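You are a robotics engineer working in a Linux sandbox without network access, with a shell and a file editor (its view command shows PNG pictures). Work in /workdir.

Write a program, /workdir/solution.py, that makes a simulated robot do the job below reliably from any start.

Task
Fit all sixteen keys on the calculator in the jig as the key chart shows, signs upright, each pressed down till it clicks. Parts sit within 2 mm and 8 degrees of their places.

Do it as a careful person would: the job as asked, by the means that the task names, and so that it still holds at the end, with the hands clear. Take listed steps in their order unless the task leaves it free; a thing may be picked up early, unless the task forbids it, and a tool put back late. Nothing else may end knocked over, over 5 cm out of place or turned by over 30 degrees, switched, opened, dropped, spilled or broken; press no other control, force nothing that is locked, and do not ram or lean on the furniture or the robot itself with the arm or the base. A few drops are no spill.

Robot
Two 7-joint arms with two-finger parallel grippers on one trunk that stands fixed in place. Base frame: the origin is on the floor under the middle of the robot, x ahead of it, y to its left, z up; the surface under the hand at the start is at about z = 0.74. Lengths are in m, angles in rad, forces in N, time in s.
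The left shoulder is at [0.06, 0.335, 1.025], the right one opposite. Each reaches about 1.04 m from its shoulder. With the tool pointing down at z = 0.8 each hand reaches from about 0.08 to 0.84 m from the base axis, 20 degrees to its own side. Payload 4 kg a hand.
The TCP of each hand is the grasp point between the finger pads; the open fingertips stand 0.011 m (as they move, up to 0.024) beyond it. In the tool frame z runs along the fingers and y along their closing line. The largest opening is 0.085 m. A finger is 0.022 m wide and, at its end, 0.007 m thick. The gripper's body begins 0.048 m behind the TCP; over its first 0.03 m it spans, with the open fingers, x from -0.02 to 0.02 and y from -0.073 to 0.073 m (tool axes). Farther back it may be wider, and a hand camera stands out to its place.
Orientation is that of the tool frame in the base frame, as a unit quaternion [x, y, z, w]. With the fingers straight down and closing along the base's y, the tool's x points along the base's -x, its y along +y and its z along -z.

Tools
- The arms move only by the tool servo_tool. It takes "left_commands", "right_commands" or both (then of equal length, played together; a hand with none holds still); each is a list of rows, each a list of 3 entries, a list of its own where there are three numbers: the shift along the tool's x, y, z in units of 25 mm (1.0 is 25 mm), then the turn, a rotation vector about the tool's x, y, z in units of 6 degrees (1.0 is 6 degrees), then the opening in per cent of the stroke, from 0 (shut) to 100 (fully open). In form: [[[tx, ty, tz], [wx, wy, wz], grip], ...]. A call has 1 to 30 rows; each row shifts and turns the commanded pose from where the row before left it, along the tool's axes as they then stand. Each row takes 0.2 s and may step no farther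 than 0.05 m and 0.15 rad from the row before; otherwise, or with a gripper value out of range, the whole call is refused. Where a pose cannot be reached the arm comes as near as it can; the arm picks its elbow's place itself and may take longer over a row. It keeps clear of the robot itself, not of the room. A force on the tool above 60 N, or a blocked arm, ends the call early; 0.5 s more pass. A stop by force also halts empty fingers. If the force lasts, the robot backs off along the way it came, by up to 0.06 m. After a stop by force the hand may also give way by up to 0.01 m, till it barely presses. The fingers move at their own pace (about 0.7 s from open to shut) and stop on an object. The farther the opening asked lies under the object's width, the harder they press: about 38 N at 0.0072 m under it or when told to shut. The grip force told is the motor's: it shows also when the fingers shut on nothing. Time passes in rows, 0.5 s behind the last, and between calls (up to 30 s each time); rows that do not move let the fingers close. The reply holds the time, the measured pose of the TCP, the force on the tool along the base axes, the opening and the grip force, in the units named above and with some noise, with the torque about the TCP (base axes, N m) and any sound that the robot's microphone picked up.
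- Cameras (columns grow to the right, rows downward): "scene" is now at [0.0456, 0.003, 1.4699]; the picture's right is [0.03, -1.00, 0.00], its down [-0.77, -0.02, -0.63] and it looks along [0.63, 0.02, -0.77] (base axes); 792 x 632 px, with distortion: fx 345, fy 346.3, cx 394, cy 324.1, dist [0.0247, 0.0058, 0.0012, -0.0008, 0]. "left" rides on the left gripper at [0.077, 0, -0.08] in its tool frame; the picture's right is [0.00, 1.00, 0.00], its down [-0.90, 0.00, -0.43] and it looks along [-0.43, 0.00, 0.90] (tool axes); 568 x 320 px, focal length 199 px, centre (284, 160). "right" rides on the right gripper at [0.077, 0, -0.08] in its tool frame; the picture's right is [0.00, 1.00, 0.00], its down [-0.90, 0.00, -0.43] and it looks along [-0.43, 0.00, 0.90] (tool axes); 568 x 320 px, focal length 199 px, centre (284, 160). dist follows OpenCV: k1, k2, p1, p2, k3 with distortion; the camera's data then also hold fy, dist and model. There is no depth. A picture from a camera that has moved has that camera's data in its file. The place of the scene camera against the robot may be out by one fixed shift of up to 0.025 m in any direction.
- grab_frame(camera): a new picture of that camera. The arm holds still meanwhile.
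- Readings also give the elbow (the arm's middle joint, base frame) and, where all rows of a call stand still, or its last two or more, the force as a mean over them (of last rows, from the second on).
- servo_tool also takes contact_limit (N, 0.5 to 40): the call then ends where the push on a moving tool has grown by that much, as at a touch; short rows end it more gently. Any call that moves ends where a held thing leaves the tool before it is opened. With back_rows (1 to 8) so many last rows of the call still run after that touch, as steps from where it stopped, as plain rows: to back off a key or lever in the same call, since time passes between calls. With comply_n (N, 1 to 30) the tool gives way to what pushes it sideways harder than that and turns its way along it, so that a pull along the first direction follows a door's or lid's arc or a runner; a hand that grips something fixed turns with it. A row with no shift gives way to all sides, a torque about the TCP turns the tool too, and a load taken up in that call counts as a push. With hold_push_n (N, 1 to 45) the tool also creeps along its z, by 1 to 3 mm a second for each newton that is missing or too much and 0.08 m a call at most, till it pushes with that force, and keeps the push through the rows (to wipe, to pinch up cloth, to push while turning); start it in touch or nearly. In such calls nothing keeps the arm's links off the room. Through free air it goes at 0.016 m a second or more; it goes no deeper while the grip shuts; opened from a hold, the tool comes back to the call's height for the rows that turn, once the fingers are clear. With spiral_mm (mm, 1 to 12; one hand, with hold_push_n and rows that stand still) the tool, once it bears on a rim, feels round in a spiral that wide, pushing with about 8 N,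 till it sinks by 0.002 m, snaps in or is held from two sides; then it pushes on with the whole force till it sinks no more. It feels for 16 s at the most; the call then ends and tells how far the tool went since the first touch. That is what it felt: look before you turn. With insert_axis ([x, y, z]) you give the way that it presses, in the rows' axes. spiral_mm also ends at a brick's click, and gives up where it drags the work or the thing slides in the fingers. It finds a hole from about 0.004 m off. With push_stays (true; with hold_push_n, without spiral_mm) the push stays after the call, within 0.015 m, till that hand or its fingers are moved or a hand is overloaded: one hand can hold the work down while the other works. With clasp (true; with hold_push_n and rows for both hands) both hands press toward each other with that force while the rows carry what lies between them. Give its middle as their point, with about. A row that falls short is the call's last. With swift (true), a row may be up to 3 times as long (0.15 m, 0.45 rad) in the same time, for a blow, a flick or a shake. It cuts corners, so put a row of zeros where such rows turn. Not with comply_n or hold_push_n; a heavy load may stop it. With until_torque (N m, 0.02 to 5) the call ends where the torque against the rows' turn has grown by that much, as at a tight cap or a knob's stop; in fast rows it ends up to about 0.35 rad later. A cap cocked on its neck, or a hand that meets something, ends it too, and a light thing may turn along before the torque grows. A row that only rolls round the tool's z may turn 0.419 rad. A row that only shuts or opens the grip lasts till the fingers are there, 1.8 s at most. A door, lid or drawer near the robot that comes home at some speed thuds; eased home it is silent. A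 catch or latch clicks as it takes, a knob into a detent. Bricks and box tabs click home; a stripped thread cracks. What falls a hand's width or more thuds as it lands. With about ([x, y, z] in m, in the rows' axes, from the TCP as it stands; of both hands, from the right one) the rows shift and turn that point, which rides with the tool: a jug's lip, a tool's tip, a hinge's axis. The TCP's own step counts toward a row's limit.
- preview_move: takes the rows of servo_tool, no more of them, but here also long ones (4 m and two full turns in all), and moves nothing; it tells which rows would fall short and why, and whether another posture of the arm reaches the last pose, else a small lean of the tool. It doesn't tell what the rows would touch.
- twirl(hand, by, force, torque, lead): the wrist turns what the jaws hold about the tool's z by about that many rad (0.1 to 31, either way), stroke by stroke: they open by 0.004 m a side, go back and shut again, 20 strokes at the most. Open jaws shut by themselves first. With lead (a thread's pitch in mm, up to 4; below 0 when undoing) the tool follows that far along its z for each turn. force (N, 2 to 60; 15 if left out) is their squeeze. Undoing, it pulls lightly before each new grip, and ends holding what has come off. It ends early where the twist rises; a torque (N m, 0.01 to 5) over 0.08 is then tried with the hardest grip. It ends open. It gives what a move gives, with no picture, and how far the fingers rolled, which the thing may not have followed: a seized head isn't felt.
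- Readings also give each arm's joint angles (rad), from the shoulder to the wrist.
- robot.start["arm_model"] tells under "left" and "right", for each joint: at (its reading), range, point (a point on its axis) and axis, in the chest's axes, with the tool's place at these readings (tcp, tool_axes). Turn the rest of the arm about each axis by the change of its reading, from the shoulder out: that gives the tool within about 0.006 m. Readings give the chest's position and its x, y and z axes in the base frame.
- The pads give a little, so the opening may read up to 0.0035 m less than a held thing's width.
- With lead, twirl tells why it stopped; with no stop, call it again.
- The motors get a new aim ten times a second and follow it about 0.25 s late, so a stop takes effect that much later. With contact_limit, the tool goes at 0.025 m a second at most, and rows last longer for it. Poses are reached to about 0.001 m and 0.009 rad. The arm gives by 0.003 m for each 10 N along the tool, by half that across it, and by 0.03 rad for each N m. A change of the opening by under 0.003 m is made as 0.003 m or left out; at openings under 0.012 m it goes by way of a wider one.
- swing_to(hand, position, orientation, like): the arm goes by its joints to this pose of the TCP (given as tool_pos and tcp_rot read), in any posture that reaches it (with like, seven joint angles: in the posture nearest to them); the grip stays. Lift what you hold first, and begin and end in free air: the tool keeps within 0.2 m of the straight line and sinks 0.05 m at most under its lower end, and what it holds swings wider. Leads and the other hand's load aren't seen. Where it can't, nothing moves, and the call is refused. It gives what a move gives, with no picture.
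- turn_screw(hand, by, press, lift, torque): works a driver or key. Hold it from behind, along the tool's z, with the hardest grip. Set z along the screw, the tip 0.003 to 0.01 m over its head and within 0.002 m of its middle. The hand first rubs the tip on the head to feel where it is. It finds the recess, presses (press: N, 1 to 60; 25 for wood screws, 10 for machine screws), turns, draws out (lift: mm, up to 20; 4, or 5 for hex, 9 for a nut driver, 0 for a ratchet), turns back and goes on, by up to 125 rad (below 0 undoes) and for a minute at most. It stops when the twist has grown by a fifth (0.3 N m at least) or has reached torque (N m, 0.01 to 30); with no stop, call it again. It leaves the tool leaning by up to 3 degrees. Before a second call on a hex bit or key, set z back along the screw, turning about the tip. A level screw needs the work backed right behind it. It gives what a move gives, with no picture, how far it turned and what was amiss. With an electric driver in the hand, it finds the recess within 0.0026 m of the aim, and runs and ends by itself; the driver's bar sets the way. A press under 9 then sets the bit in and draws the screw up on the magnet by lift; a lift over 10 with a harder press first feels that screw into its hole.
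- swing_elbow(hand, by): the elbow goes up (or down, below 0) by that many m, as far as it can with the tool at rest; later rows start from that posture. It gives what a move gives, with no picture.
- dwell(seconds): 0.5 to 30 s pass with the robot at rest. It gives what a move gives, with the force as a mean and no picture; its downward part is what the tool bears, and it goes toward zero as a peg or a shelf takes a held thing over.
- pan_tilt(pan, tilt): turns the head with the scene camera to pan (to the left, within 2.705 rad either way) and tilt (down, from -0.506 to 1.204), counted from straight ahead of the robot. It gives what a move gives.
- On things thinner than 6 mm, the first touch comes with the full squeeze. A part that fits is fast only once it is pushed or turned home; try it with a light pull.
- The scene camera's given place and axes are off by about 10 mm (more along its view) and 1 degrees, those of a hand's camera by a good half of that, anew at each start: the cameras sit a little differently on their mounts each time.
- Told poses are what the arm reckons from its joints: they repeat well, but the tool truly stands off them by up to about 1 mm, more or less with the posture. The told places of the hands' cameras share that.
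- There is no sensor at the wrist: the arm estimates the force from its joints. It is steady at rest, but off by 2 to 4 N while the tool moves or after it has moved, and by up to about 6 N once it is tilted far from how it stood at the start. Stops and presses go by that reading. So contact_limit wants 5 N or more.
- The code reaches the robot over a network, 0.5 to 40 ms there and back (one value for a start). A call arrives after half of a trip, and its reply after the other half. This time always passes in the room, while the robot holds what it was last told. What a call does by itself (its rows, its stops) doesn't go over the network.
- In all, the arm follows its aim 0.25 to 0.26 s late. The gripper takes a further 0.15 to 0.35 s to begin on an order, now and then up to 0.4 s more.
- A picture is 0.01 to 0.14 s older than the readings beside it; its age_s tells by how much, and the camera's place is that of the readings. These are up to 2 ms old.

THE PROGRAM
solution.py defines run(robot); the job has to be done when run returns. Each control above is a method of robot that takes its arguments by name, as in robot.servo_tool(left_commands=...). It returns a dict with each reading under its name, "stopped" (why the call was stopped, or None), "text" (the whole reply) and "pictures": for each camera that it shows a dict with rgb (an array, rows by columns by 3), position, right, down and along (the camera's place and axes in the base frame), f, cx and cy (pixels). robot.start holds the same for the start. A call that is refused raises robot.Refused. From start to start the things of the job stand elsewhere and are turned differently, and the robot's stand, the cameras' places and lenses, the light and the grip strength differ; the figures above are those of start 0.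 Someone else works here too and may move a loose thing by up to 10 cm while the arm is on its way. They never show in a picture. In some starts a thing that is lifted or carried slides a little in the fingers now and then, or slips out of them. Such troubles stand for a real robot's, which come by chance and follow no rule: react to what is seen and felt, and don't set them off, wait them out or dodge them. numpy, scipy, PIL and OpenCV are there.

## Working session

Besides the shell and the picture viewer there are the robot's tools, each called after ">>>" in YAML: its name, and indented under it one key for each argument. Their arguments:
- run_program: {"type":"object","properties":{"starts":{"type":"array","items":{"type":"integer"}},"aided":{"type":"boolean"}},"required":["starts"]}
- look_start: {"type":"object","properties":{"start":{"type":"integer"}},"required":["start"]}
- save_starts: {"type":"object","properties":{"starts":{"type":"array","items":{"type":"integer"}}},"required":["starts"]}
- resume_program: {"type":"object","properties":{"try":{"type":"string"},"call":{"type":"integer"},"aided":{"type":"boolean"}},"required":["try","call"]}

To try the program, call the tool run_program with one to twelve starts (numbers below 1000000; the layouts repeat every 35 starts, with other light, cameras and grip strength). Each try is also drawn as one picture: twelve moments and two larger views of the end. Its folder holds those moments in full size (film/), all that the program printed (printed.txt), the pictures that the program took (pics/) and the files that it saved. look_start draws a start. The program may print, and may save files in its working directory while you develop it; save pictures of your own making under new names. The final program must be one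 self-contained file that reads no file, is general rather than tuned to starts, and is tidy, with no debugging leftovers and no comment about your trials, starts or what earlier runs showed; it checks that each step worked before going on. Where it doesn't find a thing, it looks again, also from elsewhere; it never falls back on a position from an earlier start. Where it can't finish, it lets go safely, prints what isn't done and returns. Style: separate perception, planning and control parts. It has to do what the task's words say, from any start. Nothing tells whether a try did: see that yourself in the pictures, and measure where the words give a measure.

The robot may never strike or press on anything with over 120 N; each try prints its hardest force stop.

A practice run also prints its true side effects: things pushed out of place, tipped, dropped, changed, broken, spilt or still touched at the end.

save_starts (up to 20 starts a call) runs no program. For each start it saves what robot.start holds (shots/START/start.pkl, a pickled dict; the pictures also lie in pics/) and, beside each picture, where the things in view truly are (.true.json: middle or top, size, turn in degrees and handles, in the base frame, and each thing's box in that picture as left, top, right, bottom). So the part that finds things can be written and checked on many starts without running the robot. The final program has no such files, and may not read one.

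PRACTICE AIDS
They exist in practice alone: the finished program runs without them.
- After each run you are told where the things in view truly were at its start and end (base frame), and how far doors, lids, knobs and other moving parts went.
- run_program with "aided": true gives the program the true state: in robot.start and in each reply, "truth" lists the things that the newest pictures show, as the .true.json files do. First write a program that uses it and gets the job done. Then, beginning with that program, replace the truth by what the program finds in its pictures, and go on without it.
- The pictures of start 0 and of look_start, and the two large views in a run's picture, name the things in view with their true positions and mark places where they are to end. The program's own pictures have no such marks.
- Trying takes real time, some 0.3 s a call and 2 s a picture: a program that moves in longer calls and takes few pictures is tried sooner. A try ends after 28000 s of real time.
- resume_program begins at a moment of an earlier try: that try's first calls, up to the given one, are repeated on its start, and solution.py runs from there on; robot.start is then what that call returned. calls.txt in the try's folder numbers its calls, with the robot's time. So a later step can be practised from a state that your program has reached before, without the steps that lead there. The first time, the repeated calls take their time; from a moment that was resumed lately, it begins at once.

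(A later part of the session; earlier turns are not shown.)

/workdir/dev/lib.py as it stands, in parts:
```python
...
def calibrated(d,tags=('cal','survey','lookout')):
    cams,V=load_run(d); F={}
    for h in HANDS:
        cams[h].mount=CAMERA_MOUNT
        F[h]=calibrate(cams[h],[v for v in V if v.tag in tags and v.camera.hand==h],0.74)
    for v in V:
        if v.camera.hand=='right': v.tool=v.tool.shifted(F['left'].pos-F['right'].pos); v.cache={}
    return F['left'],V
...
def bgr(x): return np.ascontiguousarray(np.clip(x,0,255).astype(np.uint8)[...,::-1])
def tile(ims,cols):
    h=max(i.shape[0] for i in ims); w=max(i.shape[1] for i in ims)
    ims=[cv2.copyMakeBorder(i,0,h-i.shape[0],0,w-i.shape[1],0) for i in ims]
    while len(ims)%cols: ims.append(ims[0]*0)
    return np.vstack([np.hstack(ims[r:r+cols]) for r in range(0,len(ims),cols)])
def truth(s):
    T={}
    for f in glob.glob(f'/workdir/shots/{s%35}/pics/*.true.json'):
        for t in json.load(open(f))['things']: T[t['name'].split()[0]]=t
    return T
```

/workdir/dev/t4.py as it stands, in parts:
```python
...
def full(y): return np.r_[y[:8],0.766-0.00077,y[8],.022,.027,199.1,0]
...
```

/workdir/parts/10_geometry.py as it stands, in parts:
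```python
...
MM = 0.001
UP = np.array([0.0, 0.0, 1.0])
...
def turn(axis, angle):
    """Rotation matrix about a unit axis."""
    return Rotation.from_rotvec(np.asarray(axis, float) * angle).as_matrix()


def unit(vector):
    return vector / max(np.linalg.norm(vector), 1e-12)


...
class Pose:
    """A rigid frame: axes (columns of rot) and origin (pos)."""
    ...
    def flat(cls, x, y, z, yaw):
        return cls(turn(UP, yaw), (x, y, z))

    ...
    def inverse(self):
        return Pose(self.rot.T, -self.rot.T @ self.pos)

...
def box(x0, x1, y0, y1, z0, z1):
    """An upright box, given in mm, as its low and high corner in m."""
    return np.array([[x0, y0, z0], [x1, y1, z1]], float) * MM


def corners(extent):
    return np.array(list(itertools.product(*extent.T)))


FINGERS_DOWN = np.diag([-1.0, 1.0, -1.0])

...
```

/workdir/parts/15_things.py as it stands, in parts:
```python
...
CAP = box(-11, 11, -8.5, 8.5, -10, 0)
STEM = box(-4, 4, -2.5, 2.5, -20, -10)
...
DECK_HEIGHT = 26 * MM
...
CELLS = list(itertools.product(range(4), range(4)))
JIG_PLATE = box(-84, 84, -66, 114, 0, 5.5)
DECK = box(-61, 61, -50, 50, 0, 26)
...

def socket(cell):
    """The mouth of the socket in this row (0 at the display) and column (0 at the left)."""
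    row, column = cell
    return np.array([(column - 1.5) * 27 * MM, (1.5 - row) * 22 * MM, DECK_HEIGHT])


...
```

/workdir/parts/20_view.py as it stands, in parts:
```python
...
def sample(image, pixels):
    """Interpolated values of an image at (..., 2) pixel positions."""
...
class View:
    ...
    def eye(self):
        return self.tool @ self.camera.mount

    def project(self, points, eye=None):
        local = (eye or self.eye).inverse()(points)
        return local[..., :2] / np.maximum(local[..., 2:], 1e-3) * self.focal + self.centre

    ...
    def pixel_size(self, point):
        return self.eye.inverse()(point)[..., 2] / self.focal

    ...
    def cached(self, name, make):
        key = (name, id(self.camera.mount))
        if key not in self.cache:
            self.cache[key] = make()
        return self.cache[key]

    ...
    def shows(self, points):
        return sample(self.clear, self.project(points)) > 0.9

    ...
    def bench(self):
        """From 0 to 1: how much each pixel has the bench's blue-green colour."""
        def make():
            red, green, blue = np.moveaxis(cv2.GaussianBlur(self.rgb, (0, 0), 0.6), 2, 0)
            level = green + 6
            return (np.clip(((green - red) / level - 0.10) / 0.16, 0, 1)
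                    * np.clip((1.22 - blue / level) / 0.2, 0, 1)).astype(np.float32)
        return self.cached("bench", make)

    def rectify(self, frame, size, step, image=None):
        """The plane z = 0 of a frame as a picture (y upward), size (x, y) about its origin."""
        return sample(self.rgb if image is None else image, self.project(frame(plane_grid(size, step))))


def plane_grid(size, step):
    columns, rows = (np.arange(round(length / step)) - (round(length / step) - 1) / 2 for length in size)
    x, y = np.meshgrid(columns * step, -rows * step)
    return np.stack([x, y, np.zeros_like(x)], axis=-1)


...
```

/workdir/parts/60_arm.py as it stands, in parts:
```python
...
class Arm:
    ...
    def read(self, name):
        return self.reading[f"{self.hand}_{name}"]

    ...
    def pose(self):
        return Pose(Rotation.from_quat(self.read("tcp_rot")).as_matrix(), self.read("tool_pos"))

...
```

View /workdir/v/b.png

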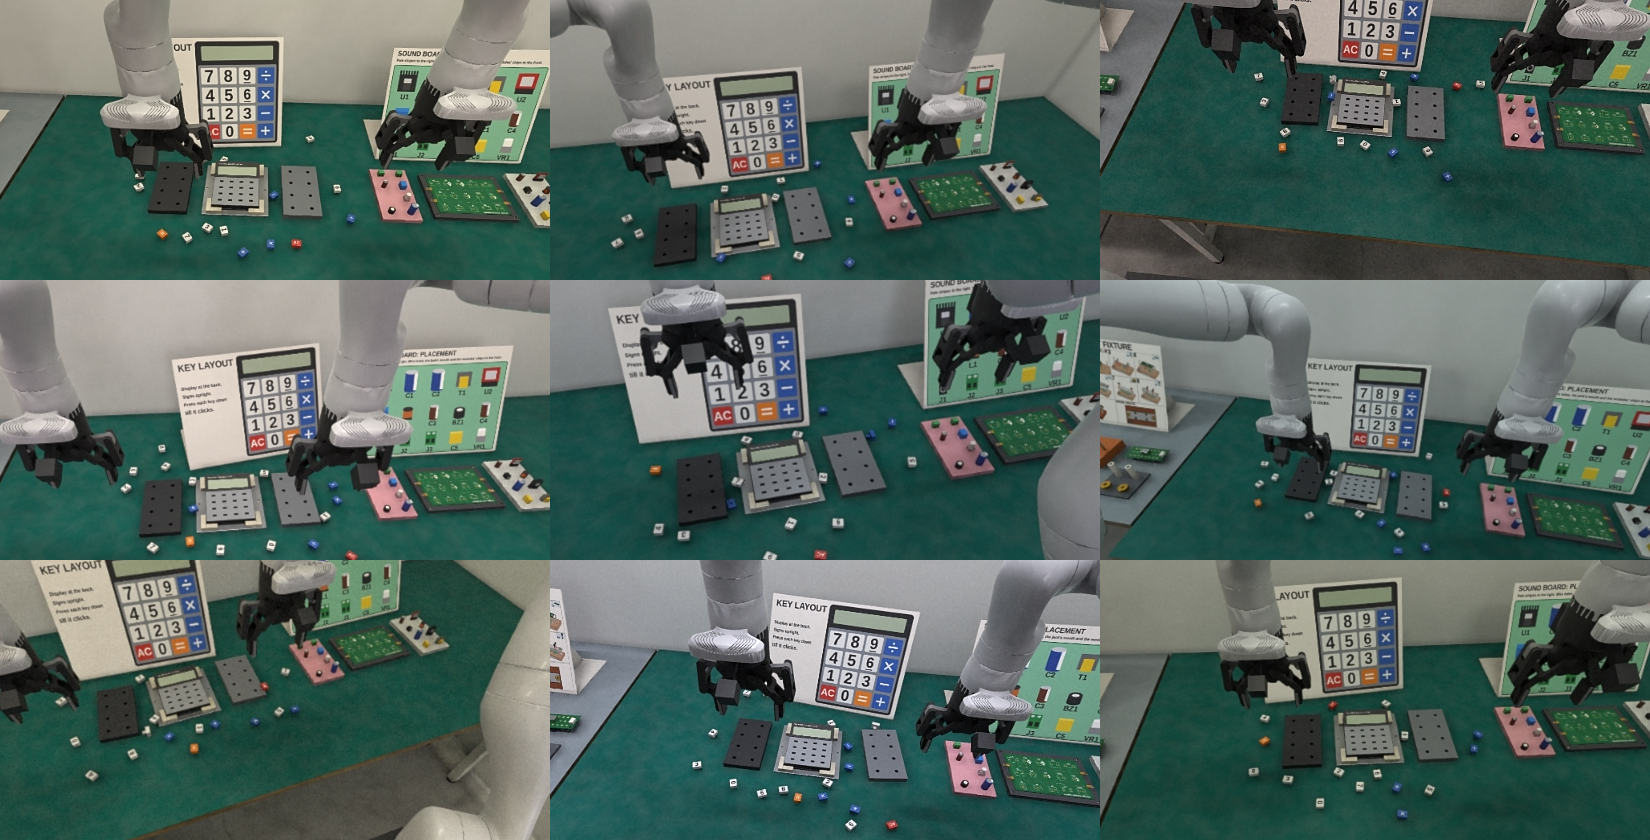

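```bash
cd /workdir && cat > /tmp/a.py <<'EOF'
exec(open('/workdir/dev/lib.py').read())
F,V=calibrated('runs/009_start24'); T=truth(24)
names='seven eight nine divide four five six times one two three minus clear zero equals plus'.split()
ims=[]
for n in names:
    t=T[n]; P=Pose.flat(t['centre'][0],t['centre'][1],0.76,np.radians(t['yaw']))
    W=[v for v in V if v.shows(P(corners(CAP))).all() and v.eye.inverse()(P.pos)[2]>0.05]
    W.sort(key=lambda v:v.pixel_size(P.pos)/unit(v.eye.pos-P.pos)[2])
    for v in W[:1]: ims.append(bgr(v.rectify(P,(0.026,0.026),0.00025)))
a=tile(ims,16)
F,V=calibrated('runs/009_start12'); v=[v for v in V if v.tag=='chart'][1]
x=unit(np.array([162.5,-15.4,0])); y=np.cross(UP,x)*np.cos(np.radians(59))+UP*np.sin(np.radians(59))
C=F@Pose(np.array([x,y,np.cross(x,y)]).T,np.array([70.5,228,42.3])*MM+y*0.0525*1.5)
ims=[bgr(v.rectify(C@Pose(pos=((c-1.5)*0.0543,(1.5-r)*0.0525,0)),(0.078,0.078),0.00075)) for r,c in CELLS]
b=tile(ims,16)
cv2.imwrite('v/a.png',np.vstack([a[:,:832],b[:,:832],a[:,832:],b[:,832:]]).repeat(2,0).repeat(2,1))
EOF
python3 /tmp/a.py
```

```text
(no output)
```

View /workdir/v/a.png

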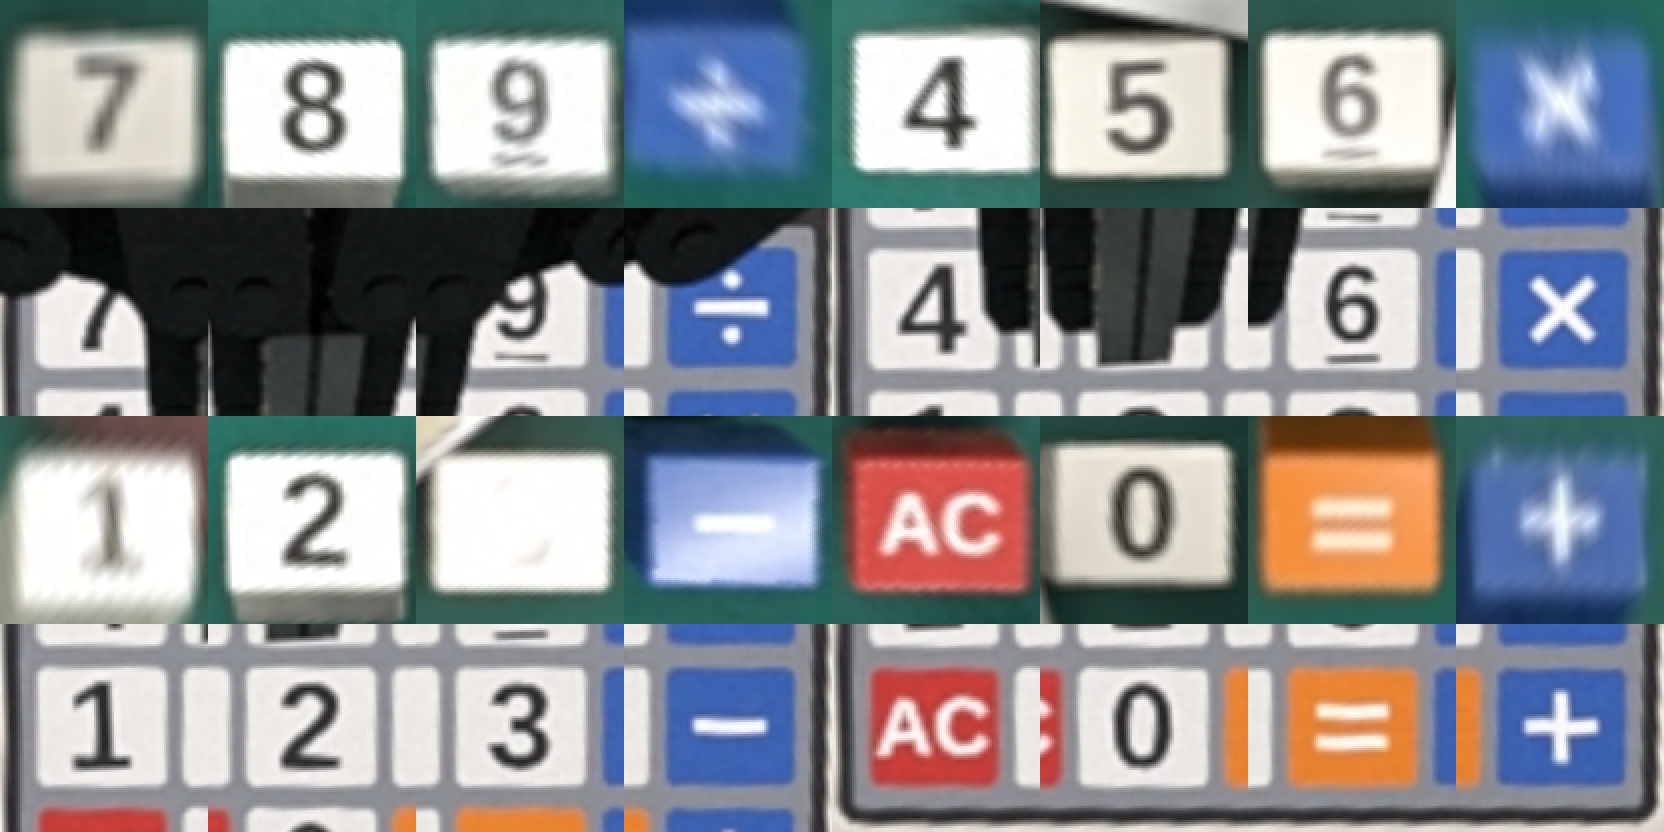

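```bash
cd /workdir && python3 - <<'EOF'
import re
p='parts/10_geometry.py'; s=open(p).read()
s=s.replace('''FINGERS_DOWN =''','''def surface(extent, spacing):
    """Points on the faces of a box, its edges and corners among them."""
    ticks = [np.linspace(low, high, int(np.ceil((high - low) / spacing)) + 1) for low, high in extent.T]
    points = np.stack(np.meshgrid(*ticks, indexing="ij"), axis=-1).reshape(-1, 3)
    return points[(np.isclose(points, extent[0]) | np.isclose(points, extent[1])).any(axis=1)]


def ray_hits(extent, origins, directions):
    """Whether the segments from origins along directions pass through a box."""
    directions = np.where(abs(directions) < 1e-12, 1e-12, directions)
    low, high = (extent[0] - origins) / directions, (extent[1] - origins) / directions
    enter, leave = np.minimum(low, high).max(axis=-1), np.maximum(low, high).min(axis=-1)
    return (enter < leave) & (leave > 0) & (enter < 1)


def grown(extent, margin):
    return extent + np.array([[-margin], [margin]])


class Solid:
    """A box in a frame of its own."""

    def __init__(self, pose, extent):
        self.pose, self.extent, self.local = pose, extent, pose.inverse()
        self.corners = pose(corners(extent))

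    def distance(self, points):
        """From the box's surface, below 0 inside it."""
        local = self.local(points)
        over = np.maximum(self.extent[0] - local, local - self.extent[1])
        return np.linalg.norm(np.maximum(over, 0), axis=-1) + np.minimum(over.max(axis=-1), 0)

    def crosses(self, starts, ends, margin=0.0):
        starts = self.local(starts)
        return ray_hits(grown(self.extent, margin), starts, self.local(ends) - starts)

    def top(self, points):
        """The height at which a plumb line through each point meets the box, else 0."""
        origins, down = self.local(points * (1, 1, 0) + 2 * UP), -self.pose.rot[2]
        down = np.where(abs(down) < 1e-9, 1e-9, down)
        low, high = (self.extent[0] - origins) / down, (self.extent[1] - origins) / down
        enter, leave = np.minimum(low, high).max(axis=-1), np.maximum(low, high).min(axis=-1)
        return np.where(enter < leave, 2 - enter, 0.0)


FINGERS_DOWN =''')
open(p,'w').write(s)

p='parts/15_things.py'; s=open(p).read()
a=s.index('JIG_PLATE ='); b=s.index('def socket')
s=s[:a]+'''JIG_PLATE = box(-87.5, 87.5, -66, 114, 0, 6)
CASE = box(-61.5, 61.5, -50, 98, 0, 26)
DISPLAY_POSE = Pose(turn((1, 0, 0), np.radians(15.8)), (0, 48.5 * MM, DECK_HEIGHT))
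DISPLAY = box(-61.5, 61.5, 0, 51, -14, 0)
JIG_BLOCKS = [box(*sorted((side * x0, side * 75)), y0, y1, 0, 18) for side in (1, -1)
              for x0, y0, y1 in ((35, -63.5, -51), (62.5, -63.5, -23), (35, 99, 111.5), (62.5, 71, 111.5))]
TRAY = box(-40, 40, -80, 80, 0, 14)

# The key chart: origin at the middle of its sixteen cells, x to the right, y up the card.
CHART_PITCH = np.array([54.3, 52.5]) * MM
CHART_CARD = box(-292, 132, -135, 200, -12, 0)
CHART_SLOPE = np.radians(59)
CHART_SCALE = 2.78


'''+s[b:]
s+='''
def key_solids(pose):
    return [Solid(pose, CAP), Solid(pose, STEM)]

'''
open(p,'w').write(s)

p='parts/20_view.py'; s=open(p).read()
a=s.index('''        """From 0 to 1: how much'''); b=s.index('    def rectify')
s=s[:a]+'''        """From 0 to 1: how much each pixel has the colour of the blue-green mat on the bench."""
        def make():
            red, green, blue = np.moveaxis(cv2.GaussianBlur(self.rgb, (0, 0), 0.5), 2, 0) + 4
            red, blue = red / green, blue / green
            likely = (red < 0.62) & (blue > 0.5) & (blue < 1.15) & (self.clear > 0)
            if likely.sum() < 500:
                return np.zeros_like(green)
            usual_red, usual_green, usual_blue = (np.median(channel[likely]) for channel in (red, green, blue))
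            return (np.clip((usual_red + 0.36 - red) / 0.18, 0, 1) * np.clip((2.1 - green / usual_green) / 0.4, 0, 1)
                    * np.clip((0.30 - abs(blue - usual_blue)) / 0.15, 0, 1) * self.clear).astype(np.float32)
        return self.cached("bench", make)

'''+s[b:]
open(p,'w').write(s)
EOF
cat > /tmp/a.py <<'EOF'
exec(open('/workdir/dev/lib.py').read())
ims=[];raw=[]
for r in ('4','12'):
    F,V=calibrated('runs/009_start'+r); W=[v for v in V if v.tag in('survey','lookout','cal')]
    G=plane_grid((1.1,0.7),0.0015)
    t=time.time()
    H=np.full(G.shape[:2],0.2)
    for z in (0.1,0.06,0.04,0.03,0.022,0.014,0.007,0.0):
        P=F(G+(0,-0.05,z)); free=np.zeros(G.shape[:2])
        for v in W: free=np.maximum(free,sample(v.bench,v.project(P))*(v.eye.inverse()(P)[...,2]>0.03))
        H[free>0.6]=z
    print(time.time()-t)
    ims.append(cv2.applyColorMap((np.sqrt(H/0.2)*255).astype(np.uint8),cv2.COLORMAP_TURBO))
    v=[v for v in V if v.tag=='survey'][7]
    raw.append(np.hstack([bgr(v.rgb),bgr(v.bench[...,None].repeat(3,2)*255)]))
cv2.imwrite('v/a.png',np.vstack([tile(ims,2),cv2.resize(np.hstack(raw),(ims[0].shape[1]*2,206),interpolation=cv2.INTER_AREA)]))
EOF
python3 /tmp/a.py
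```

```text
2.4818263053894043
2.3004682064056396
```

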